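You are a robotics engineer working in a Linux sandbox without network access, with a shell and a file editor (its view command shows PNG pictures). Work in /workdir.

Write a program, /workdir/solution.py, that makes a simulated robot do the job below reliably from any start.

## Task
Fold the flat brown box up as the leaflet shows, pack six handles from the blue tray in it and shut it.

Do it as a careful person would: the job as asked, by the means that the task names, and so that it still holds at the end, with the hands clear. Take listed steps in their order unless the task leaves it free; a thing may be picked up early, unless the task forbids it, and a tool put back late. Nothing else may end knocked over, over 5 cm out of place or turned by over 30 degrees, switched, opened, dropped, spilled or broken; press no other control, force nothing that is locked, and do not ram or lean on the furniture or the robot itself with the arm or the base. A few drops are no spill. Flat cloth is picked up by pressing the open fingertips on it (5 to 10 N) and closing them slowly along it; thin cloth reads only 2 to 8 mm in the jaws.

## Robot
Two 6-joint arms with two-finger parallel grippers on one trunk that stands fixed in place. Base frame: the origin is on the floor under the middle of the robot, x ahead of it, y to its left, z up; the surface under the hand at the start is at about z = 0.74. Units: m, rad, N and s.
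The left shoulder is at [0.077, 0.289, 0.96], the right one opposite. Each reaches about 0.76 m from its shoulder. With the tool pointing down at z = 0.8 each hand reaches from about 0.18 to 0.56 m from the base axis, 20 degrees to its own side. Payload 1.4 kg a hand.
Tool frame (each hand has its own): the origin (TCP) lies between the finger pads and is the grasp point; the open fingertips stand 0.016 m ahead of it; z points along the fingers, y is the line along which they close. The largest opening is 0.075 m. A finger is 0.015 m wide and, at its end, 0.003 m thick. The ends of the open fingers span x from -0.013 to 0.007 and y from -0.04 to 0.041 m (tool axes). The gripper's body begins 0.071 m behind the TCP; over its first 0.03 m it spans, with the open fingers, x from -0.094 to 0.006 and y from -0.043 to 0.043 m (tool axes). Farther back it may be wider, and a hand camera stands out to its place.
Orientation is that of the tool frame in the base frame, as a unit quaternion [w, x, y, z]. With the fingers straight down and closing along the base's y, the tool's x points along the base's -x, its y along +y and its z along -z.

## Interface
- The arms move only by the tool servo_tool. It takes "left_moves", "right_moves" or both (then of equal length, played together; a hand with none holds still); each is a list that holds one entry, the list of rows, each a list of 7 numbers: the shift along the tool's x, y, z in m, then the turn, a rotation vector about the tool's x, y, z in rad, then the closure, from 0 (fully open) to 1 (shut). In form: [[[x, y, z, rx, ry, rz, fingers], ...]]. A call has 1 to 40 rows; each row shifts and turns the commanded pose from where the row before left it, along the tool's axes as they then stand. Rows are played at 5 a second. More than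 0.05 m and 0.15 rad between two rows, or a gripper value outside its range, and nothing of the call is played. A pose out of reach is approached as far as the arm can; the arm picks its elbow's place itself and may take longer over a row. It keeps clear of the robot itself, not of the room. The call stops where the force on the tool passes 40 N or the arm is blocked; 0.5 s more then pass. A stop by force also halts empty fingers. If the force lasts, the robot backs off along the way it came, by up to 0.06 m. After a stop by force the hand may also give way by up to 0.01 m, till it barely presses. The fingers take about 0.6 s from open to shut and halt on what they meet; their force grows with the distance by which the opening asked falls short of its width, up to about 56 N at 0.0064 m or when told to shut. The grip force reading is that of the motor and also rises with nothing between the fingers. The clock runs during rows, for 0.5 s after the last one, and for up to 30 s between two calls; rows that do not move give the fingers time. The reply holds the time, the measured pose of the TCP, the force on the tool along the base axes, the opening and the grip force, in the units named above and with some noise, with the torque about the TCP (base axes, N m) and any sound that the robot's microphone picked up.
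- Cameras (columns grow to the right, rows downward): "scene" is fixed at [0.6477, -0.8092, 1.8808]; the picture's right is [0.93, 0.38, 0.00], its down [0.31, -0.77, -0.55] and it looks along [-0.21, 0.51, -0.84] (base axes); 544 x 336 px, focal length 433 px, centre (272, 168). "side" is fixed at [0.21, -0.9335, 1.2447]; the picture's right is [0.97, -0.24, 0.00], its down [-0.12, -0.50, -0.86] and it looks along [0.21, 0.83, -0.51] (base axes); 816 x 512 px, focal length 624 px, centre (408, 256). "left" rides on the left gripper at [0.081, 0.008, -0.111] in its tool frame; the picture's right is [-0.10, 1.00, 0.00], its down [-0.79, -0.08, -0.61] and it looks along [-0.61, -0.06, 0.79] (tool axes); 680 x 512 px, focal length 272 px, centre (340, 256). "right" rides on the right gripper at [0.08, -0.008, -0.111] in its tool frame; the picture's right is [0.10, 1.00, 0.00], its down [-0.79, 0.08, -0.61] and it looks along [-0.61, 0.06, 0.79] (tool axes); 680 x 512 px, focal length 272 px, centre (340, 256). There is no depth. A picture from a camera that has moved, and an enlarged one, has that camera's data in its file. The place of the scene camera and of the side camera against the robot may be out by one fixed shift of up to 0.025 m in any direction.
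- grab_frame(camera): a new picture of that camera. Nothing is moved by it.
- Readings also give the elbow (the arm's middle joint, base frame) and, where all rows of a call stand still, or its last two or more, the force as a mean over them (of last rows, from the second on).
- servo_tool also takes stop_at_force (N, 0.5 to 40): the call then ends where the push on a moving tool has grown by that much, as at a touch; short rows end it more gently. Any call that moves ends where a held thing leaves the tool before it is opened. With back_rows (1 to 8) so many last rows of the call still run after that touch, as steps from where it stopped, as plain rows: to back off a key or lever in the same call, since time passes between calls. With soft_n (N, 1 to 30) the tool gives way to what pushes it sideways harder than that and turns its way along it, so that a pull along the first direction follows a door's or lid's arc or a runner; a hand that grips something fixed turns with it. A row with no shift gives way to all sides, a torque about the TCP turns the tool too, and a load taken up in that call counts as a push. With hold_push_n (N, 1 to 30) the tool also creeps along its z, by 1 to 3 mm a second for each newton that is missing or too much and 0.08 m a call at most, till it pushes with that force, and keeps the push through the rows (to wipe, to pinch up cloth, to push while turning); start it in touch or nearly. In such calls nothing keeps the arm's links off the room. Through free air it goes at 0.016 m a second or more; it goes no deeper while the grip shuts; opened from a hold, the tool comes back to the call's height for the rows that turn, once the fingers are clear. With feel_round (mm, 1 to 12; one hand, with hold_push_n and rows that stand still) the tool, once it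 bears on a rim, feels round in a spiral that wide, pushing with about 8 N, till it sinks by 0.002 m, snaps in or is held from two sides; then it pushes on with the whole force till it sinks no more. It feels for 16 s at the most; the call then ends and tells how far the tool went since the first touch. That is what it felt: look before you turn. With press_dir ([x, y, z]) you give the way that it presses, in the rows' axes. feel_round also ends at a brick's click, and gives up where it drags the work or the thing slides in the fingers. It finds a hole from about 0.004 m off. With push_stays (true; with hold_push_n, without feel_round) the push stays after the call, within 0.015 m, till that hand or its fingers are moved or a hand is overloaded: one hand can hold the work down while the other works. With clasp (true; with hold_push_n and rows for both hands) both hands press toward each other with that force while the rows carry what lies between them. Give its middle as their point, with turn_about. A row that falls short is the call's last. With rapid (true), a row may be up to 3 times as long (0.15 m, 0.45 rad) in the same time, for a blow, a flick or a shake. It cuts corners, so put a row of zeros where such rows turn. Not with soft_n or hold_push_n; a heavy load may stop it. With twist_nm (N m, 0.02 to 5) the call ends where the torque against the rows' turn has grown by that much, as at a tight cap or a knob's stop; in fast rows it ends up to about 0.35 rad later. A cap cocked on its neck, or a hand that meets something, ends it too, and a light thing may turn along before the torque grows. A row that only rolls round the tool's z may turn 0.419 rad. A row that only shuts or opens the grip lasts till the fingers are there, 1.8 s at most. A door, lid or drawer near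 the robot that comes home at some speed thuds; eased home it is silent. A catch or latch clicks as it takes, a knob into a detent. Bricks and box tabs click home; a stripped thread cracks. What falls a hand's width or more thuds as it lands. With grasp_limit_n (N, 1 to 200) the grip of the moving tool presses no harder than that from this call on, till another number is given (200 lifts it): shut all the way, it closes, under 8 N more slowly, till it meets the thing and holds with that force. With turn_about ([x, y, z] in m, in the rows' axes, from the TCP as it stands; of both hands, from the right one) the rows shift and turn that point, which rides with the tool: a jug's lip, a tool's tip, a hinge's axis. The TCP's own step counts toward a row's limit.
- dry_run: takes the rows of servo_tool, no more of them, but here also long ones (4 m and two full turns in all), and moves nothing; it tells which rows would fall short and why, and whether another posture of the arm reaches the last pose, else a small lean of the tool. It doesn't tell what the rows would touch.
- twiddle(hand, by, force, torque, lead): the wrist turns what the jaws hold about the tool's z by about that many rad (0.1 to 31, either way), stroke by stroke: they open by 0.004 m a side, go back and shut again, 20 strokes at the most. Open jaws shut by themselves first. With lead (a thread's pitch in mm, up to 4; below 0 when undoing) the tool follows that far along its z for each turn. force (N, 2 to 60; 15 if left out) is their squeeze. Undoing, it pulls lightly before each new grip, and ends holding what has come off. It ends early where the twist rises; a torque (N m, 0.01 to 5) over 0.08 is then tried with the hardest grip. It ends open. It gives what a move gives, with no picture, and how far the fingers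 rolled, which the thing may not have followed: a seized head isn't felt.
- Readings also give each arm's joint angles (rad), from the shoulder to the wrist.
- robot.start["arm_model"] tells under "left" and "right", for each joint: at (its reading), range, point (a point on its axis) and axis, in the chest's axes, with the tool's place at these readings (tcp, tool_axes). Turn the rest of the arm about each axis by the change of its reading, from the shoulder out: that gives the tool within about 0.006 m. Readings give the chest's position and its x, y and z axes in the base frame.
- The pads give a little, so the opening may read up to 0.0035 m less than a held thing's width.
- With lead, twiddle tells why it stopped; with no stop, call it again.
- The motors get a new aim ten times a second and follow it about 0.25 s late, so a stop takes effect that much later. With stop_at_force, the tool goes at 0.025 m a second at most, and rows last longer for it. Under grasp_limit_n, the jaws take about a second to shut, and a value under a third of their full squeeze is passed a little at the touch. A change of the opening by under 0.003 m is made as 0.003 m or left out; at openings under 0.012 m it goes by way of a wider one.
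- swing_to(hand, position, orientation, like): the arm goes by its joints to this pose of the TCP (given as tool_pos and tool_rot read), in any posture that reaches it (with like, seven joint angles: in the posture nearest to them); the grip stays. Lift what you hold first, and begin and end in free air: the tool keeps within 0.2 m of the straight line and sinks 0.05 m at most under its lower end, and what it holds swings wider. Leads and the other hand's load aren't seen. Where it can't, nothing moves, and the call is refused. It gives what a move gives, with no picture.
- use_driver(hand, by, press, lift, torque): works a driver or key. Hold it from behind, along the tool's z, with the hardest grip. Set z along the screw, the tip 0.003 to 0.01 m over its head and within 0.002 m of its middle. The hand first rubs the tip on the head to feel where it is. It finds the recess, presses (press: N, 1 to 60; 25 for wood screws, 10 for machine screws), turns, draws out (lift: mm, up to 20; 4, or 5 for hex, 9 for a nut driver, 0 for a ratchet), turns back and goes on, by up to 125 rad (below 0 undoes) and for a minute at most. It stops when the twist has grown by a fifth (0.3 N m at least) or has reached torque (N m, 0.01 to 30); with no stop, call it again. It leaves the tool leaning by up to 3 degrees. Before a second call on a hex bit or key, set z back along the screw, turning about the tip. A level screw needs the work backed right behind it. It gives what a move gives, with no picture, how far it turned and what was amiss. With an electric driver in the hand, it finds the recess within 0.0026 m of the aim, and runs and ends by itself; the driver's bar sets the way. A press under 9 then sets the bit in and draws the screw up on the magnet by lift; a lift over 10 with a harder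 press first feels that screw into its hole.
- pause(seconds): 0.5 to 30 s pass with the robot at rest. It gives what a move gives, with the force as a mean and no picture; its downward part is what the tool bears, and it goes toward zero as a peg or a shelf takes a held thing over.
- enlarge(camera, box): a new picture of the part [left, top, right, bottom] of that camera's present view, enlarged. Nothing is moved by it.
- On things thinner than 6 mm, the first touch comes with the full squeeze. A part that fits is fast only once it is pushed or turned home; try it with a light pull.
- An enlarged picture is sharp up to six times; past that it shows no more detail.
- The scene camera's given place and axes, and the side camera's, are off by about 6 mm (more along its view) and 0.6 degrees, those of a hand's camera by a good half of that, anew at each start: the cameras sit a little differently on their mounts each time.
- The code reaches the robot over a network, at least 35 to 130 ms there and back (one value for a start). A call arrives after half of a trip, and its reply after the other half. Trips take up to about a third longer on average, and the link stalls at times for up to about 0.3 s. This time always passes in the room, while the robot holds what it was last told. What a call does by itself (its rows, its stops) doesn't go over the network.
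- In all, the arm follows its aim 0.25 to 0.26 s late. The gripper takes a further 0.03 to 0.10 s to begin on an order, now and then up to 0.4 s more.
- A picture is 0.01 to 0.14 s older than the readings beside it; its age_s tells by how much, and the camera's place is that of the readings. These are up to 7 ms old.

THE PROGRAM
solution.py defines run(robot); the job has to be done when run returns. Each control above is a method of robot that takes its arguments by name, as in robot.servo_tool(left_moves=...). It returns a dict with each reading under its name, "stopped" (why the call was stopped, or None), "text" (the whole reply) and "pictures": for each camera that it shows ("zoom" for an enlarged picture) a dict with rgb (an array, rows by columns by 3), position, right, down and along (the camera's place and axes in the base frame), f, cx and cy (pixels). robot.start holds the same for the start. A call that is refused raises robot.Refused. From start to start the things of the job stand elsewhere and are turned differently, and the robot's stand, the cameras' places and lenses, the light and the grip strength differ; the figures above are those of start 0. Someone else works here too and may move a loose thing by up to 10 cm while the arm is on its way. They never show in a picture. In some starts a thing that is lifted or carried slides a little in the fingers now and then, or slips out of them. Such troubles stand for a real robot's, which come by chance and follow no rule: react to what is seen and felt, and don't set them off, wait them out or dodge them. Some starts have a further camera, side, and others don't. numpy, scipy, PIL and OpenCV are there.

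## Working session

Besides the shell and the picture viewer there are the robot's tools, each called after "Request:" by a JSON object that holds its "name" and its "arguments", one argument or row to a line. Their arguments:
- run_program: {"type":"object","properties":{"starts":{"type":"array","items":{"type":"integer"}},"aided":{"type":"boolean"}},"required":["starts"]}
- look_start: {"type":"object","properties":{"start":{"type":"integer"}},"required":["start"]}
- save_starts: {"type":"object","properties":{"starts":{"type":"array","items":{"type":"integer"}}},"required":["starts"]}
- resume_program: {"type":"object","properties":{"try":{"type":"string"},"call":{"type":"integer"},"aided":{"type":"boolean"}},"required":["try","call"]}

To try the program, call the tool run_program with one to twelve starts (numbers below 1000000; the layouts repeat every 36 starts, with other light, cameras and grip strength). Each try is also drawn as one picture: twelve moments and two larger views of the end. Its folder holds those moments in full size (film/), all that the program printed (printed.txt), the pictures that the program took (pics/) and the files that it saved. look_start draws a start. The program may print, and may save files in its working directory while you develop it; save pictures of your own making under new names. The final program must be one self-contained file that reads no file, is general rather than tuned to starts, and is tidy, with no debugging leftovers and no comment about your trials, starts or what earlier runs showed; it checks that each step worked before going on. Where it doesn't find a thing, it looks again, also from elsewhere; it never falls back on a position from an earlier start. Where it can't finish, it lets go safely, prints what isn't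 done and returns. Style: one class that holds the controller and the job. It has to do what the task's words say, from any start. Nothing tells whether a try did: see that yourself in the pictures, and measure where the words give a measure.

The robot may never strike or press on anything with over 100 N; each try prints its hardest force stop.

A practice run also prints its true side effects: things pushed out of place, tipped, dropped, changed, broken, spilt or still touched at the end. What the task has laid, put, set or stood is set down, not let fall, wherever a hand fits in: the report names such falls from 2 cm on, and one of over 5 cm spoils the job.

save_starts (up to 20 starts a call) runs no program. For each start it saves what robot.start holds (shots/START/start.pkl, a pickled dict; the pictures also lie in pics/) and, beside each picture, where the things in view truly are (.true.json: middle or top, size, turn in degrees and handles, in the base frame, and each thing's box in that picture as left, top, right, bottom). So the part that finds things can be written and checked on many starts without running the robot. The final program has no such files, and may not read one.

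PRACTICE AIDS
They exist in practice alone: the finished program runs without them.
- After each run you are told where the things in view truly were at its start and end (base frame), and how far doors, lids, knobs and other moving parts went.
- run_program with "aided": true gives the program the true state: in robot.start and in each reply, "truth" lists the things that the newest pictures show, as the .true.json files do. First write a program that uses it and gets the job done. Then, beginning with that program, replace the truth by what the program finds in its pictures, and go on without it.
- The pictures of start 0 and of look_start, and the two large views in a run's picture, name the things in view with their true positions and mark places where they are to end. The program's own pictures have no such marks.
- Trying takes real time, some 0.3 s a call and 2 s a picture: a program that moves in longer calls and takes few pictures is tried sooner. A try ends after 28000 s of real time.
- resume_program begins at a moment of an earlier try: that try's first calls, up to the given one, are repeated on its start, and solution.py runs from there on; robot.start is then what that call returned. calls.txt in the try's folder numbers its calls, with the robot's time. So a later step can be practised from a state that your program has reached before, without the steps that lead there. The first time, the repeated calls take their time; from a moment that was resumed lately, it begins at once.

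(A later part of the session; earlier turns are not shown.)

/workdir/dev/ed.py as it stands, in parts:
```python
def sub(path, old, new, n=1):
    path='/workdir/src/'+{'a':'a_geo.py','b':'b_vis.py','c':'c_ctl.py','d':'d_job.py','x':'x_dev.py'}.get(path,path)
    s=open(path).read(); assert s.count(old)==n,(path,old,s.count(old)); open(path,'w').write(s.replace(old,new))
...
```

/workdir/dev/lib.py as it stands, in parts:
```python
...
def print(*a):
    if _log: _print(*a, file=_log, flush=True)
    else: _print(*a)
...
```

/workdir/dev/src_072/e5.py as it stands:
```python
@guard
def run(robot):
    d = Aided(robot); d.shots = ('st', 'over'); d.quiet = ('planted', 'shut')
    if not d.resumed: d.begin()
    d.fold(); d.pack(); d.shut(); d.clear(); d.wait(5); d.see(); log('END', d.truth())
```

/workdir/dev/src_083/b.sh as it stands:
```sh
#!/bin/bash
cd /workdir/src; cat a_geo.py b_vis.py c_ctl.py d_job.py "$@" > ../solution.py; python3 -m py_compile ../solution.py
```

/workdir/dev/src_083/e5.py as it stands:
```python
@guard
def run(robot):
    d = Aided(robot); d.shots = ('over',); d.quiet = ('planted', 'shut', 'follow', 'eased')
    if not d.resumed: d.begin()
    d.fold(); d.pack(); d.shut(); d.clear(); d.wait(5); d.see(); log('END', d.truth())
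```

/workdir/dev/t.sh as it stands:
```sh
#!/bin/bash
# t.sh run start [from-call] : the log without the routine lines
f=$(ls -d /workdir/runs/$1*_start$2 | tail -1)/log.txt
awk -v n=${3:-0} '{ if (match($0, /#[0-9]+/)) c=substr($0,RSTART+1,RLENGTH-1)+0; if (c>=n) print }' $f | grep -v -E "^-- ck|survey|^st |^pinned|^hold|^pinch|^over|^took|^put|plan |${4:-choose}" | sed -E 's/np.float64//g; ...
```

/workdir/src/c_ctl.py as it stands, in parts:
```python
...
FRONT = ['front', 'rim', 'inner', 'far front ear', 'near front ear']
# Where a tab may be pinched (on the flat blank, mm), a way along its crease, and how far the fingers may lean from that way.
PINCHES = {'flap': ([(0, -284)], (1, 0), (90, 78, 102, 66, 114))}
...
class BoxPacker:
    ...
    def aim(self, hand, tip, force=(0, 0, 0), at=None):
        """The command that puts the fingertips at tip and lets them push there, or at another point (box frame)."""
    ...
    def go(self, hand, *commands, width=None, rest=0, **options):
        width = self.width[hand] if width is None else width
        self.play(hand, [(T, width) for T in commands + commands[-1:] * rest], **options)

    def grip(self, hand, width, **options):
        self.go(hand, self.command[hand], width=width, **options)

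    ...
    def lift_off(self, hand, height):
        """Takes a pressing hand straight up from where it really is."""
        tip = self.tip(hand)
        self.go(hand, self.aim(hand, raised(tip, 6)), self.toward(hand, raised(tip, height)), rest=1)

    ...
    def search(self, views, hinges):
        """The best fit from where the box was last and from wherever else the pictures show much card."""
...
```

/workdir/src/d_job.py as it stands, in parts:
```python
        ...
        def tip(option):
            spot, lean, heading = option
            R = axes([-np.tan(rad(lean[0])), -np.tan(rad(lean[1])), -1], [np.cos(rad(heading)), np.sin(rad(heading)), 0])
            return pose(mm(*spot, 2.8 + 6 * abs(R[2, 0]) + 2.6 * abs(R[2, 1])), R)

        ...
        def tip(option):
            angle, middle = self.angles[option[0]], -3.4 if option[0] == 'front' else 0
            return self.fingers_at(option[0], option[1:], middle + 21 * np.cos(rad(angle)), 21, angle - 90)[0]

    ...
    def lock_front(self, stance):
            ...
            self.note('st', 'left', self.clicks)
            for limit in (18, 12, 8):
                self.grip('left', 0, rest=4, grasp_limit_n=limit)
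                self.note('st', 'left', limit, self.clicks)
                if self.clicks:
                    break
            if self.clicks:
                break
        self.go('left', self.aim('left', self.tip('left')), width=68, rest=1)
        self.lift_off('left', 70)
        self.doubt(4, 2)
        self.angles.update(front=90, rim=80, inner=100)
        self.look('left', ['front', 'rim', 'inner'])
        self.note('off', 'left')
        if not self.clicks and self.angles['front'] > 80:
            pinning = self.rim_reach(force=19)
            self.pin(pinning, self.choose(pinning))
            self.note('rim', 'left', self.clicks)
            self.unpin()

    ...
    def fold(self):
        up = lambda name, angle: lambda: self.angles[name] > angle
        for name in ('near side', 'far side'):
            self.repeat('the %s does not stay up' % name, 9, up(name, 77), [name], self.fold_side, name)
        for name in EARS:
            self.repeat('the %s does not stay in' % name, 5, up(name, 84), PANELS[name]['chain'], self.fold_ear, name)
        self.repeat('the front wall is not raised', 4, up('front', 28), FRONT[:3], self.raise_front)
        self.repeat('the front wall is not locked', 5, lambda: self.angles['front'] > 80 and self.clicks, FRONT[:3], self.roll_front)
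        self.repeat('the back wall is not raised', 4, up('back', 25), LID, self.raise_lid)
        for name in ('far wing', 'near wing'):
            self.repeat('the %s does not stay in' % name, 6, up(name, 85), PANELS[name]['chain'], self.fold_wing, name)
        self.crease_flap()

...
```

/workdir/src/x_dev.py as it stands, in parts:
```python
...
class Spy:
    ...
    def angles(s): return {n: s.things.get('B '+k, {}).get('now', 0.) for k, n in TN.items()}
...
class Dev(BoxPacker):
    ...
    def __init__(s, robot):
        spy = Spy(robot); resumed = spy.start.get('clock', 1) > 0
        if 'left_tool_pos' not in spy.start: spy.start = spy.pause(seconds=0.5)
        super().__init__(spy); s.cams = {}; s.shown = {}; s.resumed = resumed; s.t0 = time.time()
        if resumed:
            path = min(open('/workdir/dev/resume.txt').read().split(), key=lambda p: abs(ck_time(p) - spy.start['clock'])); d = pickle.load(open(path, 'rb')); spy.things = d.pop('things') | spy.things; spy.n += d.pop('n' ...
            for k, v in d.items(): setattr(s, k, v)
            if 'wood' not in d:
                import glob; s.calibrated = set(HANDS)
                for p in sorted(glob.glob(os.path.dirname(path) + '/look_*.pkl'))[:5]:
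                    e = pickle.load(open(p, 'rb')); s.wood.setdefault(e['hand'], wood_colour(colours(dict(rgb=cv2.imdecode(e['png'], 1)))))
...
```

```bash
cd /workdir; cat src/b_vis.py
```

```text
# ---------------------------------------------------------------- the blank

CARD = 0.0028


def blank_panels():
    """The panels of the blank: parent, a point of the crease, the way out from it, outline (mm)."""
    both = lambda half: half + [(-u, v) for u, v in half[::-1]]
    table = {
        'base': (None, (0, 0), 0, both([(86.5, -76.5), (86.5, 76.5)])),
        'front': ('base', (0, 76.5), 90, both([(88, 76.5), (88, 124.7)])),
        'rim': ('front', (0, 124.7), 90, both([(83.3, 124.7), (83, 131.5)])),
        'inner': ('rim', (0, 131.5), 90, both([(83, 131.5), (80.3, 176.5)])),
        'back': ('base', (0, -76.5), -90, both([(86.5, -124.7), (86.5, -76.5)])),
        'lid': ('back', (0, -124.7), -90, both([(82, -267), (82, -124.7)])),
        'flap': ('lid', (0, -267), -90, both([(64.7, -305), (77, -267)])),
    }
    for name, k in (('far', 1), ('near', -1)):
        flip = lambda points: [(k * u, v) for u, v in points][::k]
        table[name + ' side'] = ('base', (k * 86.5, 0), 90 - 90 * k,
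                                 flip([(86.5, -73.1), (134.4, -73.1), (134.4, 73.1), (86.5, 73.1)]))
        table[name + ' front ear'] = (name + ' side', (k * 110, 73.1), 90,
                                      flip([(89.5, 73.1), (132, 73.1), (132, 113), (122, 132), (89.5, 132)]))
        table[name + ' back ear'] = (name + ' side', (k * 110, -73.1), -90,
                                     flip([(89.5, -127), (122, -127), (132, -107), (132, -73.1), (89.5, -73.1)]))
        table[name + ' wing'] = ('lid', (k * 82, -200), 90 - 90 * k,
                                 flip([(82, -258), (121.3, -243), (121.3, -173), (113, -156), (105, -143),
                                       (95, -133), (82, -127.5)]))
    panels = {}
    for name, (parent, point, way, outline) in table.items():
        corners = np.c_[A(outline) / 1000, np.full(len(outline), CARD / 2)]
        panels[name] = dict(parent=parent, point=A([point[0] / 1000, point[1] / 1000, CARD / 2]), way=rad(way),
                            axis=cross(rot(UP * rad(way))[:, 0], UP), corners=corners,
                            chain=(panels[parent]['chain'] + [name]) if parent else [])
    return panels


PANELS = blank_panels()
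NAMES = list(PANELS)
HINGES = NAMES[1:]
# How far each kind of panel may be folded, and the step in which it is searched.
SWINGS = dict(side=(0, 112, 2), ear=(-12, 115, 3), wing=(-12, 115, 3), flap=(-24, 115, 3), front=(0, 98, 2), rim=(0, 100, 3),
              inner=(-5, 112, 3), back=(0, 100, 2), lid=(-10, 135, 1.5))
# The rim's and the inner wall's angles on their way from flat to doubled over.
CURLS = ((0, 0), (9, 7), (30, 15), (57, 32), (70, 65), (82, 98))


def edge_samples(step=0.005):
    """Points along every panel's outline and along the slots: place, direction, panel, kind."""
    rows = []
    for k, (name, panel) in enumerate(PANELS.items()):
        creases = [p for n, p in PANELS.items() if p['parent'] and name in (n, p['parent'])]
        lines = [(a, b, None) for a, b in zip(panel['corners'], np.roll(panel['corners'], -1, 0))]
        if name == 'base':
            lines += [(A([u, 0.0698, CARD]), A([u + 0.034, 0.0698, CARD]), SLOT) for u in (-0.064, 0.030)]
        for a, b, kind in lines:
            length = norm(b - a)
            folded = any(max(norm(cross(q - p['point'], p['axis'])) for q in (a, b)) < 0.001
                         for p in creases)
            count = int(length / step)
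            for t in (np.arange(count) + 0.5) / max(count, 1):
                point = a + (b - a) * t
                if name == 'inner' and point[1] > 0.176 and 0.03 < abs(point[0]) < 0.064:
                    point = point + [0, 0.0025, 0]
                rows.append([*point, *(b - a) / length, k, kind or (CREASE if folded else CUT)])
    rows = A(rows)
    return rows[:, :3], rows[:, 3:6], rows[:, 6].astype(int), rows[:, 7].astype(int)


CREASE, CUT, SLOT = range(3)
EDGE_POINT, EDGE_WAY, EDGE_PANEL, EDGE_KIND = edge_samples()


def face_samples(name, step=0.014):
    """Points spread over a panel's face."""
    corners = PANELS[name]['corners'][:, :2]
    grid = itertools.product(*[np.arange(low + step / 2, high, step) for low, high in zip(corners.min(0), corners.max(0))])
    return A([(u, v, CARD / 2) for u, v in grid if cv2.pointPolygonTest(np.float32(corners), (u, v), False) > 0]).reshape(-1, 3)


PANEL_POINTS = {name: np.vstack([EDGE_POINT[EDGE_PANEL == k], face_samples(name)]) for k, name in enumerate(NAMES)}


def carried_by(hinge):
    return [k for k, name in enumerate(NAMES) if hinge in PANELS[name]['chain']]


def panel_poses(B, angles):
    """For each panel, the map from the flat blank to where it is now."""
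    poses = {'base': B}
    for name in HINGES:
        panel = PANELS[name]
        poses[name] = poses[panel['parent']] @ turn_about(panel['point'], panel['axis'] * rad(angles[name]))
    return poses


def behind(lengths, angles, short, roll):
    """Where a leaning fingertip backs a row of panels, this far short of their end (mm, in the first crease's frame)."""
    way = lambda angle: A([np.cos(rad(angle)), np.sin(rad(angle))])
    totals = np.cumsum(angles)
    end = [0, 1.4] + way(totals) @ lengths
    return end - short * way(max(totals[-1], 100 + roll)) + 1.4 * way(totals[-1] - 90)


CORNERS = A([np.pad(panel['corners'], ((0, 7 - len(panel['corners'])), (0, 0)), 'edge') for panel in PANELS.values()])
INWARD = cross(UP, np.roll(CORNERS, -1, 1) - CORNERS)


def card_hits(poses, eye, points):
    """For each panel, how far along the ray from eye to each point it is met (1 is at the point)."""
    origin, rays = (eye - poses[:, None, :3, 3]) @ poses[:, :3, :3], (points - eye) @ poses[:, :3, :3]
    t = (CARD / 2 - origin[..., 2]) / (rays[..., 2] + 1e-12)
    inside = INWARD @ (origin + rays * t[..., None]).transpose(0, 2, 1) >= np.sum(CORNERS * INWARD, 2, keepdims=True)
    return np.where(inside.all(1) & (t > 0), t, np.inf)


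# ---------------------------------------------------------------- the pictures

def colours(picture):
    """Adds the colour planes that the searches use."""
    rgb = cv2.GaussianBlur(picture['rgb'].astype(np.float32), (0, 0), 0.8)
    red, green, blue = rgb[..., 0], rgb[..., 1], rgb[..., 2]
    orange = (red - blue > 0.64 * red + 2) & (green < 0.63 * red)
    brown = (red - blue > 0.2 * red + 3) & (green > blue) & ~orange
    hue = (green - (red + blue) / 2) / np.maximum(red - blue, 8) - np.maximum(red - 150, 0) / 1600
    return dict(picture, hue=hue, light=np.log(rgb.mean(2) + 6), brown=brown,
                orange=orange, blue=blue - red > 0.3 * blue + 5, warmth=(red - blue) / (red + 1))


def wood_colour(view):
    """The table's hue, warmth and light in a picture that shows a good deal of it; card is yellower and paler."""
    hue = cv2.GaussianBlur(view['hue'], (0, 0), 2)
    lit = cv2.erode(np.uint8(view['brown'] & (view['warmth'] > 0.36)), np.ones((11, 11))) > 0
    counts, steps = np.histogram(hue[lit], 50, (-0.25, 0.25))
    first = np.argmax(counts > min(1500, counts.max() / 4))
    wood = lit & (abs(hue - steps[first + counts[first:first + 5].argmax()] - 0.005) < 0.025)
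    return [float(np.median(view[plane][wood])) for plane in ('hue', 'warmth', 'light')]


def prepare(view, wood, mount, gap):
    """Adds how much each pixel looks like card (1) or like what lies behind it (-1), and what may hide the card."""
    black = (view['warmth'] < wood[1] - 0.2) & (view['light'] < wood[2] - 0.35) & ~view['blue']
    lit = np.clip((view['light'] - wood[2] + 1.5) / 0.6, 0, 1)
    hidden = cv2.morphologyEx(np.uint8(black & (lit > 0.1)), cv2.MORPH_OPEN, np.ones((5, 5)))
    for k in (1, -1):
        cv2.fillConvexPoly(hidden, cv2.convexHull(np.int32(pixels(view, mount, (FINGER + [0, gap / 2, 0]) * [1, k, 1]))), 1)
    other = cv2.dilate(hidden | (view['orange'] & (lit > 0.8)), np.ones((5, 5)))
    card = lit * np.clip(np.minimum((view['hue'] - wood[0]) / 0.04 - 1, (view['warmth'] - wood[1] + 0.2) / 0.05), -1.2, 1.2)
    shrunk = lambda plane: cv2.resize(plane, None, fx=0.25, fy=0.25, interpolation=cv2.INTER_AREA)
    grip = np.clip((view['warmth'] - wood[1] - 0.07) / 0.07, -1, 1) * np.where(view['orange'], lit, lit ** 3)
    return dict(view, card=card, other=other, handle=np.where(hidden > 0, 0, grip), coarse=np.clip(1.5 * shrunk(card), -1, 1) * shrunk(1 - other))


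def pixels(view, C, points):
    local = (A(points) - C[:3, 3]) @ C[:3, :3]
    return local[..., :2] / np.maximum(local[..., 2:], 1e-3) * view['f'] + [view['cx'], view['cy']]


def sample(plane, uv, outside=None):
    """A plane's values at pixel places; beyond its border, the nearest ones or a given value."""
    border = dict(borderMode=cv2.BORDER_REPLICATE) if outside is None else dict(borderValue=outside)
    if not uv.size:
        return np.zeros(uv.shape[:-1])
    places = np.float32(np.clip(uv, -1e4, 1e4) - 0.5).reshape(-1, uv.shape[-2], 2)
    return cv2.remap(plane.view(np.uint8) if plane.dtype == bool else plane, places, None, cv2.INTER_LINEAR, **border).reshape(uv.shape[:-1])


def silhouette(view, C, B, angles):
    """Which pixels of the coarse picture the box covers."""
    poses = inv(C) @ A(list(panel_poses(B, angles).values()))
    local = CORNERS @ poses[:, :3, :3].transpose(0, 2, 1) + poses[:, None, :3, 3]
    mask = np.zeros(view['coarse'].shape, np.uint8)
    for corners in local[local[..., 2].max(1) > 0.02]:
        if corners[:, 2].min() < 0.02:
            corners = np.linspace(corners, np.roll(corners, -1, 0), 12, axis=1).reshape(-1, 3)
            corners = corners[corners[:, 2] > 0.02]
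        uv = corners[:, :2] / corners[:, 2:] * view['f'] + [view['cx'], view['cy']]
        cv2.fillConvexPoly(mask, np.int32(uv * 2 - 4), 1, shift=3)
    return mask > 0


def visible_edges(view, C, B, angles, only=None):
    """The card's edges that this camera should see: outlines against the table, and cut edges before card."""
    poses = A(list(panel_poses(B, angles).values()))
    index = np.arange(len(EDGE_KIND)) if only is None else np.flatnonzero(np.isin(EDGE_PANEL, only))
    T = poses[EDGE_PANEL[index]]
    point = np.einsum('nij,nj->ni', T[:, :3, :3], EDGE_POINT[index]) + T[:, :3, 3]
    way, normal = np.einsum('nij,nj->ni', T[:, :3, :3], EDGE_WAY[index]), T[:, :3, 2]
    eye = C[:3, 3]
    ray = point - eye
    across = cross(way, ray)
    across /= norm(across, axis=1, keepdims=True)
    across *= np.sign(np.sum(across * cross(way, normal), 1) + 1e-12)[:, None]
    rim = point + normal * (CARD / 2 * np.sign(np.sum(normal * across, 1)))[:, None]
    distance = norm(ray, axis=1)
    hidden = card_hits(poses, eye, point)
    hidden[EDGE_PANEL[index], np.arange(len(index))] = np.inf
    seen = (hidden.min(0) > 1 - 0.004 / distance) & (ray @ C[:3, 2] > 0.04)
    beyond = np.minimum(*[card_hits(poses, eye, rim + across * gap).min(0) for gap in (0.0012, 0.004)])
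    kind = EDGE_KIND[index]
    outline = np.isinf(beyond) & (kind != SLOT)
    before_card = (kind == SLOT) | (np.isfinite(beyond) & ((beyond - 1) * distance > np.where(kind == CUT, 0.008, 0.02)))
    point = np.where((outline | (kind == CREASE))[:, None], rim, point)
    uv = pixels(view, C, point)
    along = pixels(view, C, point + way * 1e-4) - uv
    along /= norm(along, axis=1, keepdims=True) + 1e-12
    out = np.c_[-along[:, 1], along[:, 0]]
    out *= np.sign(np.sum(out * (pixels(view, C, point + across * 1e-4) - uv), 1))[:, None]
    keep = seen & (outline | before_card) & (sample(view['other'], uv, 1) == 0)
    found = dict(point=point, uv=uv, along=along, out=out, outline=outline, panel=EDGE_PANEL[index])
    crowd = np.maximum(1 - cdist(uv[keep], uv[keep]) / 7, 0).sum(1)
    return dict({key: value[keep] for key, value in found.items()}, worth=1 / crowd), poses


def edge_response(view, edges, reach):
    """How much like the expected edge the picture looks across each one; 1 is a clear edge."""
    offsets = np.arange(-reach - 4, reach + 4.01, 0.5)
    if not len(edges['uv']):
        return offsets[8:-8], np.zeros((0, len(offsets) - 16))
    line = edges['uv'][:, None] + offsets[None, :, None] * edges['out'][:, None]
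    band = line[None] + A([-2.0, 0, 2.0])[:, None, None, None] * edges['along'][None, :, None]
    card, light = sample(view['card'], band).mean(0), sample(view['light'], band).mean(0)
    run = lambda plane, kernel: cv2.filter2D(plane, -1, A([kernel], np.float32), borderType=cv2.BORDER_REPLICATE)
    step = run(card, np.r_[np.ones(4), 0, -np.ones(4)] / 4)
    dark = np.minimum(run(light, np.r_[np.ones(4) / 4, np.zeros(2), -np.ones(5) / 5, np.zeros(6)]),
                      run(light, np.r_[np.zeros(6), -np.ones(5) / 5, np.zeros(2), np.ones(4) / 4])) / 0.10
    shade = abs(run(light, np.r_[np.ones(4), 0, -np.ones(4)] / 4)) / 0.25
    response = np.where(edges['outline'][:, None], np.maximum(step, np.minimum(shade, 0.55)), np.maximum(dark, np.minimum(shade, 0.9)))
    response[sample(view['other'], line, 1) > 0] = 0
    return offsets[8:-8], response[:, 8:-8]


def edge_score(view, C, B, angles, only, reach):
    """Edges found where a state of the box puts them count for it, missing ones against."""
    edges, _ = visible_edges(view, C, B, angles, only)
    offsets, response = edge_response(view, edges, reach)
    best = (np.clip(response, 0, 1) * (1 - 0.3 * (offsets / reach) ** 2)).max(1)
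    return float(np.sum((best - 0.45) * edges['worth']))


def area_score(view, C, B, angles):
    """Card seen where a state of the box puts it counts for it, and all else that is seen there against."""
    return 0.05 * float(view['coarse'][silhouette(view, C, B, angles)].sum())


def scan_hinges(shots, B, angles, hinges):
    """Turns each hinge through its range and keeps the angle that the pictures (view and camera) speak for most."""
    for name in hinges:
        now, swing = angles[name], np.arange(*SWINGS[name.split()[-1]])
        tries = [angles] + [dict(angles, **{name: angle}) for angle in swing]
        if name == 'front' and 'rim' in hinges:
            tries += [dict(angles, front=front, rim=rim, inner=inner) for front in swing[::3] for rim, inner in CURLS]
        if name == 'back':
            coarse = [dict(angles, back=back, lid=lid) for back in range(0, 95, 10) for lid in range(0, 135, 10)]
            tries += [dict(angles, back=angle, lid=angles['lid'] + now - angle) for angle in swing]
            tries += sorted(coarse, key=lambda tried: -sum(area_score(*shot, B, tried) for shot in shots))[:5]
        angles = max(tries, key=lambda tried: sum(area_score(*shot, B, tried) + edge_score(*shot, B, tried, carried_by(name), 3)
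                                                  for shot in shots) - min(abs(tried[name] - now) / 5, 4))
    return angles


def scan_places(shots, card, about):
    """The few places on the table at which these points of card fall on most card in the pictures."""
    places = A(list(itertools.product(np.arange(0.26, 0.66, 0.012), np.arange(-0.48, 0.12, 0.012), [0])), float)
    rated = []
    for turn in about + rad(np.arange(-42, 43, 6)):
        points = places[:, None] + move(place_pose([0, 0, turn]), card[::len(card) // 160 + 1])
        scores = sum(sample(view['coarse'], pixels(view, C, points) / 4, 0).sum(1) for view, C in shots)
        rated += [(scores[k], places[k] + [0, 0, turn]) for k in np.argsort(-scores)[:30]]
    best = []
    for _, place in sorted(rated, key=lambda entry: -entry[0]):
        if len(best) < 3 and all(norm((place - other) * [1, 1, 0.12]) > 0.028 for other in best):
            best.append(place)
    return best


def fit_box(views, cameras, state, cover, angles, free, reaches):
    """Fits the state and the hinges (free gives their spreads in degrees) to the pictures.

    The state ends with the box's place; cameras gives the cameras' poses for a state.
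    """
    count = len(state)
    prior = np.r_[state, rad([angles[name] for name in HINGES])]
    known = np.diag(np.r_[np.zeros(count), rad([free[name] for name in HINGES]) ** -2.0])
    known[:count, :count] = inv(cover)
    x, start = prior.copy(), cameras(state)
    swings = A([[difference(*pair) / 1e-5 for pair in zip(cameras(state + step), start)] for step in np.eye(count)[:-3] * 1e-5])
    for reach in reaches:
        rows = [edge_rows(view, C, swings[:, k], place_pose(x[count - 3:count]), angles, reach)
                for k, (view, C) in enumerate(zip(views, cameras(x[:count])))]
        J, miss, strength, worth, outline = (np.concatenate(part) for part in zip(*rows))
        trust = (strength > 0.5) * worth * np.where(outline, 1, 0.3) / max(1.5, reach / 2) ** 2
        change = np.zeros(len(x))
        for _ in range(5):
            weight = trust / (1 + ((miss - J @ change) / max(0.8, reach / 4)) ** 2)
            information = J.T @ (J * weight[:, None]) + known
            change = np.linalg.solve(information, J.T @ (weight * miss) + known @ (prior - x))
        x += change
        angles = dict(zip(HINGES, deg(x[count:])))
    good = float(worth @ ((strength > 0.5) & (abs(miss - J @ change) < 1.5)))
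    return dict(state=x[:count], cover=inv(information)[:count, :count], angles=angles, good=good, share=good / (worth.sum() + 1))


def edge_rows(view, C, swings, B, angles, reach):
    """For each edge in view: how it moves with the state and the hinges, its miss, its clearness, its worth and its kind."""
    edges, poses = visible_edges(view, C, B, angles)
    P = edges['point']
    pull = np.stack([np.sum((pixels(view, C, P + e) - edges['uv']) * edges['out'], 1) / 1e-5 for e in np.eye(3) * 1e-5], 1)
    motions = [-swing[:3] - cross(swing[3:], P - C[:3, 3]) for swing in swings]
    motions += [A([1.0, 0, 0]), A([0, 1.0, 0]), cross(UP, P - B[:3, 3])]
    for name, T in zip(HINGES, poses[1:]):
        moved = np.isin(edges['panel'], carried_by(name))
        motions.append(cross(T[:3, :3] @ PANELS[name]['axis'], P - move(T, PANELS[name]['point'])) * moved[:, None])
    J = np.stack([np.sum(pull * motion, 1) for motion in motions], 1)
    return J, *edge_misses(view, edges, reach), edges['worth'], edges['outline']


def edge_misses(view, edges, reach):
    """How far across itself each edge lies from the likeliest edge in the picture, and how clear that one is."""
    offsets, response = edge_response(view, edges, reach)
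    rows, last = np.arange(len(response)), len(offsets) - 2
    j = np.clip((np.minimum(response, 1.0) + 0.1 * response - 0.2 * abs(offsets) / reach).argmax(1), 1, last)
    for _ in range(3):
        j = np.clip(j + (response[rows, j + 1] > response[rows, j]) - (response[rows, j - 1] > response[rows, j]), 1, last)
    a, b, c = response[rows, j - 1], response[rows, j], response[rows, j + 1]
    return offsets[j] + np.clip(0.25 * (a - c) / np.minimum(a - 2 * b + c, -1e-6), -0.5, 0.5), b


HANDLE_HEIGHT = TABLE + 0.017
HANDLE = A([(x, y * k, z) for along, girth in ((17, 14), (21, 9)) for y in (along,) for k in (1, -1)
            for x, z in girth * A([(np.cos(a), np.sin(a)) for a in rad(np.arange(22.5, 360, 45))]) * 1.1])[:, [1, 0, 2]] / 1000


def find_handles(view, C):
    """The handles in a picture, as x, y, z and heading; each is fitted to the largest orange patch that is left."""
    def covered(handle):
        outline = cv2.convexHull(np.int32(pixels(view, C, move(pose(handle[:3], rot(UP * handle[3])), HANDLE)) * 8 - 4))
        return cv2.fillConvexPoly(np.zeros((2 * half, 2 * half), np.uint8), outline - 8 * A([u - half, v - half], np.int32), 1, shift=3) > 0

    def climb(handle):
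        score = lambda tried: window[covered(tried)].sum()
        for size in (8, 4, 4, 2, 2, 1, 1, 0.5):
            for way in (mm(1, 0, 0, 0), mm(0, 1, 0, 0), A([0, 0, 0, 0.05])):
                handle = max((handle + k * size * way for k in (0, 1, -1)), key=score)
        return score(handle), handle

    half, found = 110, []
    left = cv2.copyMakeBorder(np.float32(view['handle']), *[half] * 4, cv2.BORDER_CONSTANT, value=0)
    for _ in range(14):
        depth = cv2.distanceTransform(cv2.morphologyEx(np.uint8(left > 0.5), cv2.MORPH_CLOSE, np.ones((3, 3))), cv2.DIST_L2, 3)
        v, u = A(np.unravel_index(depth.argmax(), depth.shape)) - half
        if depth.max() < 4:
            break
        window, ray = left[v:v + 2 * half, u:u + 2 * half], C[:3, :3] @ [u - view['cx'], v - view['cy'], view['f']]
        centre = C[:3, 3] + ray * (HANDLE_HEIGHT - C[2, 3]) / min(ray[2], -1)
        score, handle = max((climb(np.r_[centre, heading]) for heading in rad([-60, -15, 30, 75])), key=lambda tried: tried[0])
        inside = covered(handle)
        if score > 0.4 * inside.sum() > 80:
            found.append(handle)
        window[cv2.dilate(np.uint8(inside), np.ones((3, 3))) > 0] = 0
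        cv2.circle(window, (half, half), int(depth.max()), 0, -1)
    return found


FINGER = A([[6.3, 23.3, -60], [6.3, 23.4, -50], [6.3, 15.6, -31], [6.3, 7.5, -12], [6.3, 2.6, 15.3], [6.3, 0, 15.3],
            [-5.7, 0, 15.3], [-23.4, 0, -8], [-42.9, 0, -38]]) / 1000


def fit_mount(view, mount, gap):
    """Corrects the camera's place on the hand by the outline of the open fingers."""
    points, ways = [], []
    for k in (1, -1):
        corners = (FINGER + [0, gap / 2, 0]) * [1, k, 1]
        for a, b, count in zip(corners, corners[1:], (1, 5, 5, 8, 2, 4, 6, 6)):
            points += [a + (b - a) * t for t in (np.arange(count) + 0.5) / count]
            ways += [unit(b - a) * k] * count
    points, ways = A(points), A(ways)
    light = cv2.GaussianBlur(view['rgb'].max(2).astype(np.float32), (0, 0), 0.6)
    shifted = lambda x: pose(mount[:3, 3] + x[:3], mount[:3, :3] @ rot(x[3:]))
    spread, x = np.r_[[0.003] * 3, [0.0045] * 3], np.zeros(6)
    for reach in (20, 14, 10, 6, 4, 3, 3):
        uv = pixels(view, shifted(x), points)
        along = pixels(view, shifted(x), points + ways * 1e-4) - uv
        out = np.c_[-along[:, 1], along[:, 0]] / norm(along, axis=1, keepdims=True)
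        offsets = np.arange(-reach, reach + 0.01, 0.25)
        across = lambda shift: sample(light, uv[:, None] + (offsets + shift)[None, :, None] * out[:, None])
        response = across(1) - across(-1)
        miss, clear = offsets[response.argmax(1)], response.max(1) > 12
        J = np.stack([np.sum((pixels(view, shifted(x + e), points) - uv) * out, 1) / 1e-5 for e in np.eye(6) * 1e-5], 1)
        change = np.zeros(6)
        for _ in range(5):
            weight = clear / 0.36 / (1 + ((miss - J @ change) / max(0.4, reach / 6)) ** 2)
            change = np.linalg.solve(J.T @ (J * weight[:, None]) + np.diag(spread ** -2.0), J.T @ (weight * miss) - x / spread ** 2)
        x += change
    return shifted(x)


def camera_pose(picture):
    return pose(picture['position'], np.c_[picture['right'], picture['down'], picture['along']])
```

```bash
cd /workdir; python3 - <<'E'
import sys
sys.path.insert(0,'/workdir/dev')
from ed import *
sub('d', """FRONT[:3], self.roll_front)
""", """FRONT[:3], self.roll_front)
        self.angles.update(LOCKED)
""")
sub('d', "self.angles.update(front=90, rim=80, inner=100)", "self.angles.update(LOCKED)")
sub('c', "# Where a tab may be pinched", "LOCKED = dict(front=89.5, rim=82, inner=98)\n# Where a tab may be pinched")
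E
sed -n 318,328p runs/093_start4/calls.txt | cut -c1-400; W=220 bash dev/t.sh 093 4 312 | head -30; cat src/x_dev.py; cat src/e5.py
```

```text
318 614.0 s servo_tool
319 615.0 s servo_tool
320 616.7 s servo_tool
321 618.3 s servo_tool
322 619.7 s servo_tool
323 621.2 s servo_tool
324 622.8 s servo_tool
325 623.7 s servo_tool
326 625.0 s servo_tool
327 626.4 s servo_tool
328 627.1 s servo_tool
   NOTE 324 heard: click, click
   NOTE 325 stopped in row 2 (left hand): the force on the tool passed its limit at 40 N (the readings are from after the stop)
   lost  stopped in row 2 (left hand): the force on the tool passed its limit at 40 N (the readings are from after the stop)
   seen #335 l sh 0.81 good 229 moved 5 -5 1 err 3 -1 -0.1 | front 89 rim 35 inner 11
   seen #347 r sh 0.74 good 94 moved -2 5 -0 err 1 4 -0.4 |
   seen #388 l sh 0.79 good 221 moved 3 1 1 err 2 -0 -0.5 | back 40 lid 23 flap 2
off     l #388 box 411 -126 -25 t0 front=90 rim=82 inner=98 back=41 lid=23 fs=89 ns=89 ffe=90 nfe=90
off     r #411 far wing box 411 -127 -24 t0 fw=68
off     r #433 far wing box 410 -128 -25 t0 fw=82
off     r #455 far wing box 410 -128 -25 t0 lid=22 fw=89
off     r #476 near wing box 410 -128 -25 t0 back=34 lid=23 nw=80
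   seen #479 l sh 0.59 good 111 moved -1 0 0 err 0 0 -0.2 |
   seen #497 r sh 0.50 good 60 moved -4 3 3 err -4 5 2.5 flap 1(-7) | nw 88
   lost  the box is not seen as expected
   seen #503 l sh 0.75 good 223 moved 3 -2 0 err 3 0 -0.0 flap 1(-7) | back 36 lid 20 nw 87
   seen #507 l sh 0.72 good 148 moved -1 -1 0 err 2 -0 0.0 flap 1(-7) |
   seen #513 r sh 0.69 good 94 moved -0 0 -0 err 2 -0 -0.0 flap 1(-7) |
off     r #526 flap box 409 -134 -25 t0 back=31 flap=55 nw=86
   seen #528 r sh 0.59 good 79 moved -1 1 0 err 1 0 -0.2 |
   inside 
   arrange  [ 410. -134.  -25.] [ 410. -110.  -26.]
off     r #551 carried [ 410. -108.  -25.] box 410 -110 -25 t0 
   inside  [ 30. -40.  -1.]
   inside  [ 29. -39.  -2.] [31. 37. -1.]
   seen #617 r sh 0.60 good 81 moved -0 0 -0 err 1 -1 0.3 |
   inside  [ 31. -39.   0.] [32. -3. -0.] [31. 37.  0.]
   inside  [-36. -40.   3.] [ 29. -40.  -1.] [31. -3.  0.] [31. 37.  0.]
   inside  [-37. -40.   2.] [-37.  37.   1.] [ 30. -39.  -1.] [31. -3.  0.] [31. 37. -1.]
   inside  [-36. -39.   2.] [-39.  -1.  -3.] [-37.  36.   1.] [ 31. -39.  -1.] [31. -3.  0.] [32. 37.  0.]
   seen #744 l sh 0.81 good 223 moved 7 11 3 err 2 -1 0.3 | back 52 lid 47 flap 54


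import os, pickle, builtins, time, traceback
np.set_printoptions(precision=4, suppress=True, linewidth=200)
_log = open('log.txt', 'w')
def log(*a): builtins.print(*a, file=_log, flush=True)
TN = {'front wall':'front','wall top':'rim','inner wall':'inner','back wall':'back','lid':'lid','lid flap':'flap','left side':'far side','right side':'near side','left front ear':'far front ear','right front ear':'near front ear','left back ear':'far back ear','right back ear':'near back ear','left lid wing':'far wing','right lid wing':'near wing'}
NT = {v: k for k, v in TN.items()}
short = lambda k: ''.join(w[0] for w in k.split()) if ' ' in k else k
class Spy:
    def __init__(s, robot): s.r = robot; s.start = robot.start; s.Refused = robot.Refused; s.things = {}; s.handles = []; s.fresh = set(); s.n = 0; s.take(robot.start)
    def take(s, r):
        for t in r.get('truth') or []: s.things[t['name'].replace('flat brown box', 'B').strip()] = t
        fresh = {t['name'].replace('flat brown box', 'B').strip() for t in r.get('truth') or []}
        if 'B lid' in fresh and 'B back wall' not in fresh and 'B' in s.things and s.things['B']['tilt'] < 2:
            p = move(inv(place_pose(s.place())), s.things['B lid']['pivot'])
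            s.things['B back wall'] = dict(now=round(float(deg(np.arctan2(p[2] - 0.0012, -p[1] - 0.0765))), 1))
        if fresh: s.fresh = fresh
        if r.get('truth'): s.handles = [t for t in r['truth'] if t['name'] == 'handle']
        odd = [l for l in r.get('text','').split('\n') if not l.startswith(('left_','right_','clock','chest')) and 'joints allow' not in l and 'stops so far' not in l and l.strip()]
        if odd and 'left_tool_pos' in r and s.n: log('   NOTE', s.n, ' | '.join(odd)[:170])
        return r
    def __getattr__(s, name):
        def call(**kw):
            r = getattr(s.r, name)(**kw); s.n += 1
            return s.take(r)
        return call
    def angles(s): return {n: s.things.get('B '+k, {}).get('now', 0.) for k, n in TN.items()}
    def place(s): b = s.things['B']; return A([b['centre'][0], b['centre'][1], rad(b['yaw'] % 360 - 180)])
def ck_time(p):
    n = re.search(r'ck_(\d+)', p).group(1)
    return [float(l.split()[1]) for l in open(os.path.dirname(p) + '/calls.txt') if l.split()[0] == n][0]
class Dev(BoxPacker):
    shots = (); quiet = (); cam = 'scene'; size = 0.35; dump = True
    def __init__(s, robot):
        spy = Spy(robot); resumed = spy.start.get('clock', 1) > 0
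        if 'left_tool_pos' not in spy.start: spy.start = spy.pause(seconds=0.5)
        super().__init__(spy); s.cams = {}; s.shown = {}; s.resumed = resumed; s.t0 = time.time()
        if resumed:
            path = min(open('/workdir/dev/resume.txt').read().split(), key=lambda p: abs(ck_time(p) - spy.start['clock'])); d = pickle.load(open(path, 'rb')); spy.things = d.pop('things') | spy.things; spy.n += d.pop('n')
            for k, v in d.items(): setattr(s, k, v)
            if 'wood' not in d:
                import glob; s.calibrated = set(HANDS)
                for p in sorted(glob.glob(os.path.dirname(path) + '/look_*.pkl'))[:5]:
                    e = pickle.load(open(p, 'rb')); s.wood.setdefault(e['hand'], wood_colour(colours(dict(rgb=cv2.imdecode(e['png'], 1)))))
    KEEP = 'wood calibrated empty askew loose clicks holder command width trim local angles mount state cover grasp extra free table_edge'.split()
    def save(s):
        pickle.dump({k: getattr(s, k) for k in s.KEEP if hasattr(s, k)} | dict(things=s.robot.things, n=s.robot.n), open('ck_%d.pkl' % s.robot.n, 'wb'))
        log('-- ck', s.robot.n, 'real %.0f' % (time.time() - s.t0))
    def see(s, P=(0, 0, 20), size=None, cam=None):
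        size, cam = size or s.size, cam or s.cam
        if cam not in s.cams: s.cams[cam] = s.robot.start.get('pictures', {}).get(cam) or s.robot.grab_frame(camera=cam)['pictures'][cam]
        c = s.cams[cam]; P = move(s.B, A(P) / 1000); u, v = pixels(c, camera_pose(c), P); w = size * c['f'] / ((P - c['position']) @ c['along']) / 2
        H, W = c['rgb'].shape[:2]; hh = w * H / W; u = np.clip(u, w, W - w); v = np.clip(v, hh, H - hh)
        s.robot.enlarge(camera=cam, box=[int(b) for b in (u - w, v - hh, u + w, v + hh)])
    def note(s, tag, hand=None, *words):
        if tag == 'save': return s.save()
        if tag == 'seen': return s.seen(*words)
        if tag == 'survey': cv2.imwrite("map_%d.png" % s.robot.n, np.uint8(np.clip(128 + s.free[::-1, ::-1] * 3000, 0, 255) * (s.free[::-1, ::-1] > 0)))
        if tag in s.quiet: return
        if tag == 'choose' or hand not in HANDS: return log('  ', tag, hand or '', *words)
        if tag in s.shots: s.see(s.tip(hand)[:3, 3] * 1000)
        T = s.tip(hand); w = s.gap(hand); e = T[:3, 1] * w / 2; p = T[:3, 3] * 1000; r = lambda v: ' '.join('%.0f' % a for a in v)
        F = s.B[:3, :3].T @ A(s.reading[hand + '_wrist_force'])
        log('%-7s' % tag, hand[0], '#%d' % s.robot.n, *words, '[%s|%s]' % (r(p - e), r(p + e)) if w > 1 else '[%s]' % r(p), 'F', r(F), 'gap %.1f g %.0f' % (w, s.reading[hand + '_grasp_force']) if w > 1 else '',
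            s.truth() if tag in s.shots or tag == 'off' else '')
    def truth(s):
        if 'B' not in s.robot.things: return ''
        p = s.robot.place(); now = s.robot.angles(); old, s.shown = s.shown, {k: v if abs(v - s.shown.get(k, 0)) > 1.5 else s.shown.get(k, 0) for k, v in now.items()}
        return 'box %.0f %.0f %.0f t%.0f ' % (p[0] * 1000, p[1] * 1000, deg(p[2]), s.robot.things['B']['tilt']) + ' '.join('%s=%.0f' % (short(k), v) for k, v in now.items() if abs(v - old.get(k, 0)) > 1.5)
    def seen(s, views, hinges, f):
        T = s.robot.angles() if 'B' in s.robot.things else None; a = f['angles']; moved = (f['state'][-3:] - s.state[-3:]) * [1000, 1000, 57.3]
        if s.dump: pickle.dump(dict(kind='seen', views=[dict({k: v[k] for k in 'position right down along f cx cy hand tool'.split()}, png=cv2.imencode('.png', v['rgb'])[1], gap=v['gap']) for v in views], hinges=hinges,
                    mount=s.mount, wood=s.wood, state=s.state, cover=s.cover, angles=s.angles, things=s.robot.things, fresh=s.robot.fresh, handles=s.robot.handles, result={k: f[k] for k in 'state angles share good'.split()}), open('see_%04d.pkl' % s.robot.n, 'wb'))
        e = (f['state'][-3:] - s.robot.place()) * [1000, 1000, 57.3] if T else np.zeros(3); old, s.err = getattr(s, 'err', e), e
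        wrong = ['%s %.0f(%.0f)' % (short(k), a[k], T[k]) for k in HINGES if T and 'B ' + NT[k] in s.robot.fresh and abs(a[k] - T[k]) > 7 and k not in ('rim', 'inner')]
        if wrong or f['share'] < 0.6 or f['good'] < 45 or norm(moved[:2]) > 12 or norm((e - old)[:2]) > 5 or abs(e[2]) > 2.5 or len(views) > 1:
            log('   seen #%d' % s.robot.n, views[-1]['hand'][0], 'sh %.2f good %.0f' % (f['share'], f['good']), 'moved %.0f %.0f %.0f' % tuple(moved), 'err %.0f %.0f %.1f' % tuple(e), *wrong, '|', *['%s %.0f' % (short(k), a[k]) for k in hinges])
    def picture(s, hand): return dict(super().picture(hand), gap=s.gap(hand) / 1000)
def guard(f):
    def run(robot):
        try: f(robot)
        except Unfinished as e: log('UNFINISHED', e)
        except Exception: log(traceback.format_exc())
    return run
@guard
def run(robot):
    d = Dev(robot); d.quiet = ('planted', 'shut', 'follow', 'eased')
    try:
        if not d.resumed: d.begin(); d.save()
        d.fold(); d.pack(); d.shut()
    finally:
        d.clear(); d.wait(3); d.see(); log('END', d.truth())
```

```bash
cd /workdir; python3 - <<'E'
import sys
sys.path.insert(0,'/workdir/dev')
from ed import *
sub('d', """        self.go('left', self.aim('left', self.tip('left')), width=68, rest=1)
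        self.lift_off('left', 70)
""", """        self.go('left', self.aim('left', self.tip('left')), rest=1)
        self.grip('left', 36 if self.clicks else 68, rest=1)
        self.lift_off('left', 70)
""")
E
bash src/b.sh x_dev.py e5.py; (OMP_NUM_THREADS=1 timeout 560 python3 dev/mock.py "[3,14,2,10]" 2>&1 | cut -c1-200 | tail -80)
```

```text
3 [ 418. -295.    0.]
   fold_side near side lost the fingertips have slid off the box
   fold_side near side lost the fingertips have slid off the box
   fold_side near side lost the fingertips have slid off the box
   fold_side near side lost the fingertips have slid off the box
   fold_side near side lost the fingertips have slid off the box
   fold_side near side lost the fingertips have slid off the box
   fold_side near side lost the fingertips have slid off the box
   fold_side near side lost the fingertips have slid off the box
Traceback (most recent call last):
  File "/workdir/dev/mock.py", line 49, in <module>
    t=time.time(); exec(os.environ.get('DO','d.begin(); d.fold(); d.pack(); r.low=2; d.shut(); d.clear()')); print('   calls',r.n,'rows',r.rows,'pics',r.pics,'%.0f s'%(time.time()-t),flush=True)
                   ~~~~^^^^^^^^^^^^^^^^^^^^^^^^^^^^^^^^^^^^^^^^^^^^^^^^^^^^^^^^^^^^^^^^^^^^^^^^^^^^^^^^^^^^
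  File "<string>", line 1, in <module>
  File "<string>", line 1801, in fold
  File "/workdir/dev/mock.py", line 28, in repeat
    def repeat(s,f,t,done,hinges,step,*a): s.step=step.__name__+' '+str(a[0] if a and isinstance(a[0],str) else ''); super().repeat(f,t,done,hinges,step,*a)
                                                                                                                     ~~~~~~~~~~~~~~^^^^^^^^^^^^^^^^^^^^^^^^^
  File "<string>", line 1772, in repeat
Unfinished: the near side does not stay up
```

```bash
cd /workdir; cat dev/mock.py; grep -h "^pinned" runs/093_start*/log.txt | head -40
```

```text
import sys,os,pickle,time
os.chdir('/tmp'); exec(''.join(open('/workdir/src/'+f).read() for f in ('a_geo.py','b_vis.py','c_ctl.py','d_job.py')))
log=print
L=pickle.load(open('/workdir/dev/lay.pkl','rb'))
class Fake:
    class Refused(Exception): pass
    def __init__(s,i): s.start=pickle.load(open('/workdir/shots/%d/start.pkl'%i,'rb')); s.r=dict(s.start,stopped=None,text=''); s.n=s.rows=s.pics=0; s.low=2.2
    def servo_tool(s,**k):
        s.n+=1
        for h in HANDS:
            for row in k.get(h+'_moves',[[]])[0]:
                w,x,y,z=s.r[h+'_tool_rot']; T=pose(s.r[h+'_tool_pos'],Rotation.from_quat([x,y,z,w]).as_matrix())@pose(row[:3],rot(row[3:6])); s.rows+=1
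                assert norm(row[:3])<=.05 and norm(row[3:6])<=.15
                r=posture(h,T)['room']
                if r<-0.1: s.bad=min(getattr(s,'bad',0),r)
                s.r[h+'_tool_pos']=T[:3,3]; s.r[h+'_tool_rot']=np.roll(Rotation.from_matrix(T[:3,:3]).as_quat(),1); s.r[h+'_finger_gap']=max(s.low,75*(1-row[6]))/1000
        return dict(s.r,text='click' if k.get('grasp_limit_n')==200 else '')
    def pause(s,**k): return dict(s.r)
    def grab_frame(s,camera): s.pics+=1; return s.start
class Mock(BoxPacker):
    def note(s,tag,hand=None,*w):
        if getattr(s.robot,'bad',0): print('   OUT',s.step,tag,round(s.robot.bad,2)); s.robot.bad=0
        if tag=='choose':
            r,f=float(w[1].split()[1]),min(float(w[1].split()[3]),float((w[1].split()+[0,99])[5])-12)
            if r<0.14 or f<-4 or V and any(k in s.step for k in sys.argv[2].split(',')): print('  ',s.step,hand,*w)
        elif tag in('arrange','tight','lost'): print('  ',s.step,tag,*w)
        elif tag=='plan' and w[-1][0]<0.2: print('  ',*w)
    def repeat(s,f,t,done,hinges,step,*a): s.step=step.__name__+' '+str(a[0] if a and isinstance(a[0],str) else ''); super().repeat(f,t,done,hinges,step,*a)
    def nip_side(s,name,reach): super().nip_side(name,reach); s.angles[name]=14
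    def picture(s,hand):
        if hand not in s.mount: s.mount[hand]=inv(pose(s.robot.start[hand+'_tool_pos'],Rotation.from_quat(np.roll(s.robot.start[hand+'_tool_rot'],-1)).as_matrix()))@camera_pose(s.robot.start['pictures'][hand]); s.wood[hand]=wood_colour(colours(s.robot.start['pictures'][hand])); VIEW[hand]=super().picture(hand)
        s.robot.pics+=1; return dict(VIEW[hand],tool=s.measured(hand))
    def interpret(s,views,place,hinges,reaches):
        state=np.r_[np.zeros(6*len(views)),s.state]
        if s.step=='cal': state[-3:]=s.l['place']
        return dict(state=state,cover=s.cover,angles=s.angles,share=.9,good=100,score=1,hinges=hinges)
    def survey(s):
        super().survey()
        l=s.l; P=MAP[...,:2].astype(np.float32); free=np.ones(MAP.shape[:2],np.uint8); cell=lambda Q: np.int32(((Q[:,:2]-MAP[0,0,:2])/MAP_STEP)[:,::-1])
        cv2.fillConvexPoly(free,cell(l['tray']),0); free[(MAP[...,0]>l['xmax']+0.012)&(MAP[...,1]<0.02)]=0; free[MAP[...,1]<-0.62]=0
        s.table_edge=max([.23]+[e for e in (.275,.325,.37) if e<l['place'][0]-0.123]); s.free=(cv2.distanceTransform(free,2,5)-cv2.distanceTransform(1-free,2,5))*MAP_STEP
    def pack_handle(s,h,slot):
        s.robot.low=26; super().pack_handle(h,slot); s.robot.low=2.2
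        H[:]=[g for g in H if norm(g[:2]-h[:2])>.005]+[np.r_[move(s.B,mm(*slot,17)),s.state[-1]]]
find_handles=lambda view,C: list(H)
V=len(sys.argv)>2
for i in eval(sys.argv[1]):
    VIEW={}; r=Fake(i); d=Mock(r); d.l=L[i]; d.step='cal'; H=[np.r_[h[:3],rad(h[3]%180-90)] for h in L[i]['H']]; print(i,np.round(L[i]['place']*[1000,1000,57.3]))
    t=time.time(); exec(os.environ.get('DO','d.begin(); d.fold(); d.pack(); r.low=2; d.shut(); d.clear()')); print('   calls',r.n,'rows',r.rows,'pics',r.pics,'%.0f s'%(time.time()-t),flush=True)
pinned  l #40 [39 47 -2] F 2 -3 15  
pinned  l #114 [-43 68 -1] F -2 -0 16  
pinned  l #140 [-56 162 1] F -0 -1 12  
pinned  l #161 [-0 161 -0] F 2 -1 11  
pinned  l #183 [0 161 0] F 0 0 10  
pinned  l #205 [56 163 2] F 1 -1 12  
pinned  l #379 [-25 15 2] F 2 -1 14  
pinned  l #398 [-0 17 -1] F 3 -1 12  
pinned  l #420 [-3 16 -1] F -3 -0 13  
pinned  l #440 [-1 72 47] F 2 3 14  
pinned  l #580 [-0 71 47] F 3 2 12  
pinned  l #40 [-2 87 -1] F 3 -1 11  
pinned  l #107 [-40 48 2] F -0 -1 16  
pinned  l #134 [-56 163 -3] F 1 -0 11  
pinned  l #38 [38 87 -2] F 2 -1 17  
pinned  l #114 [-40 48 -0] F -1 -2 17  
pinned  l #139 [-55 162 2] F 1 -2 9  
pinned  l #182 [-54 162 0] F 1 -1 14  
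pinned  l #201 [2 161 -1] F 1 -2 10  
pinned  l #221 [2 161 0] F 0 -1 10  
pinned  l #240 [56 161 1] F -0 -0 10  
pinned  l #417 [-4 15 1] F -3 1 13  
pinned  l #437 [-3 16 2] F 1 -1 13  
pinned  l #458 [-4 17 1] F 0 -0 13  
pinned  l #480 [-4 16 1] F 0 -0 13  
pinned  l #501 [-2 71 48] F -0 2 13  
pinned  l #645 [-1 71 47] F 1 3 13  
pinned  l #39 [-3 84 -1] F 2 -1 10  
pinned  l #67 [-4 66 -1] F -0 -1 10  
pinned  l #127 [-43 47 0] F -3 1 17  
pinned  l #155 [-58 158 4] F -0 -0 13  
pinned  l #175 [-1 162 -0] F -1 -0 11  
pinned  l #197 [-1 161 1] F 0 0 11  
pinned  l #218 [54 162 1] F 1 -0 10  
pinned  l #409 [-25 35 1] F 4 -2 11  
pinned  l #429 [-1 16 -0] F 2 1 12  
pinned  l #449 [-2 16 -0] F 0 -1 12  
pinned  l #469 [-2 70 47] F 3 2 13  
pinned  l #613 [-3 70 47] F 1 2 13  
pinned  l #40 [-4 85 -3] F 4 -3 11  
```

```bash
cd /workdir; for s in 2 4 6 3 5 7 11 14 15 16 17 18; do grep -E "^pinned|choose left" runs/093_start$s/log.txt | python3 -c "
import sys,re
spot=None;out=[]
for l in sys.stdin:
    if 'choose' in l:
        m=re.search(r'left \(\((\S+), (\S+)\), \(',l.replace('np.float64(','').replace('np.int64(',''))
        spot=l
    else:
        p=[float(x) for x in re.search(r'\[(.*?)\]',l)[1].split()]
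        n=[float(x) for x in re.findall(r'-?\d+\.?\d*',spot.replace('np.float64','').replace('np.int64',''))]
        t=(n[0],n[1],4.5) if p[2]<30 and '((' in spot else (0,72.5,53)
        d=[a-b for a,b in zip(p,t)]; out.append('%.0f'%(sum(x*x for x in d)**.5))
print($s,*out)
"; done
```

```text
2 6 6 5 5 4 6
4 6 6 3 4 2 3 3 4 4 5 3 4 3 4 5 5 5 4 4
6 7 6 5 4 4 2 5 3 4 4 26 5 5 6
3 8 5 5 6 6 4
5 9 5 5 6 5 4 4 6 5 7 7
7 9 6 5 6 6 6 4 4 5 5 8 6
11 7 7 4 5 5 4 2 6 6 6 6
14 7 4 8
15 7 5 3 5 6 5 4 5 4 6 5 6 6
16 6 7 6 4 5 4 4 4 5 5 7 7
17 9 5 7 5 6 4 4 2 3 2 4 6 5
18 7 6 2 4 3 3 4 4 3 4 5
```

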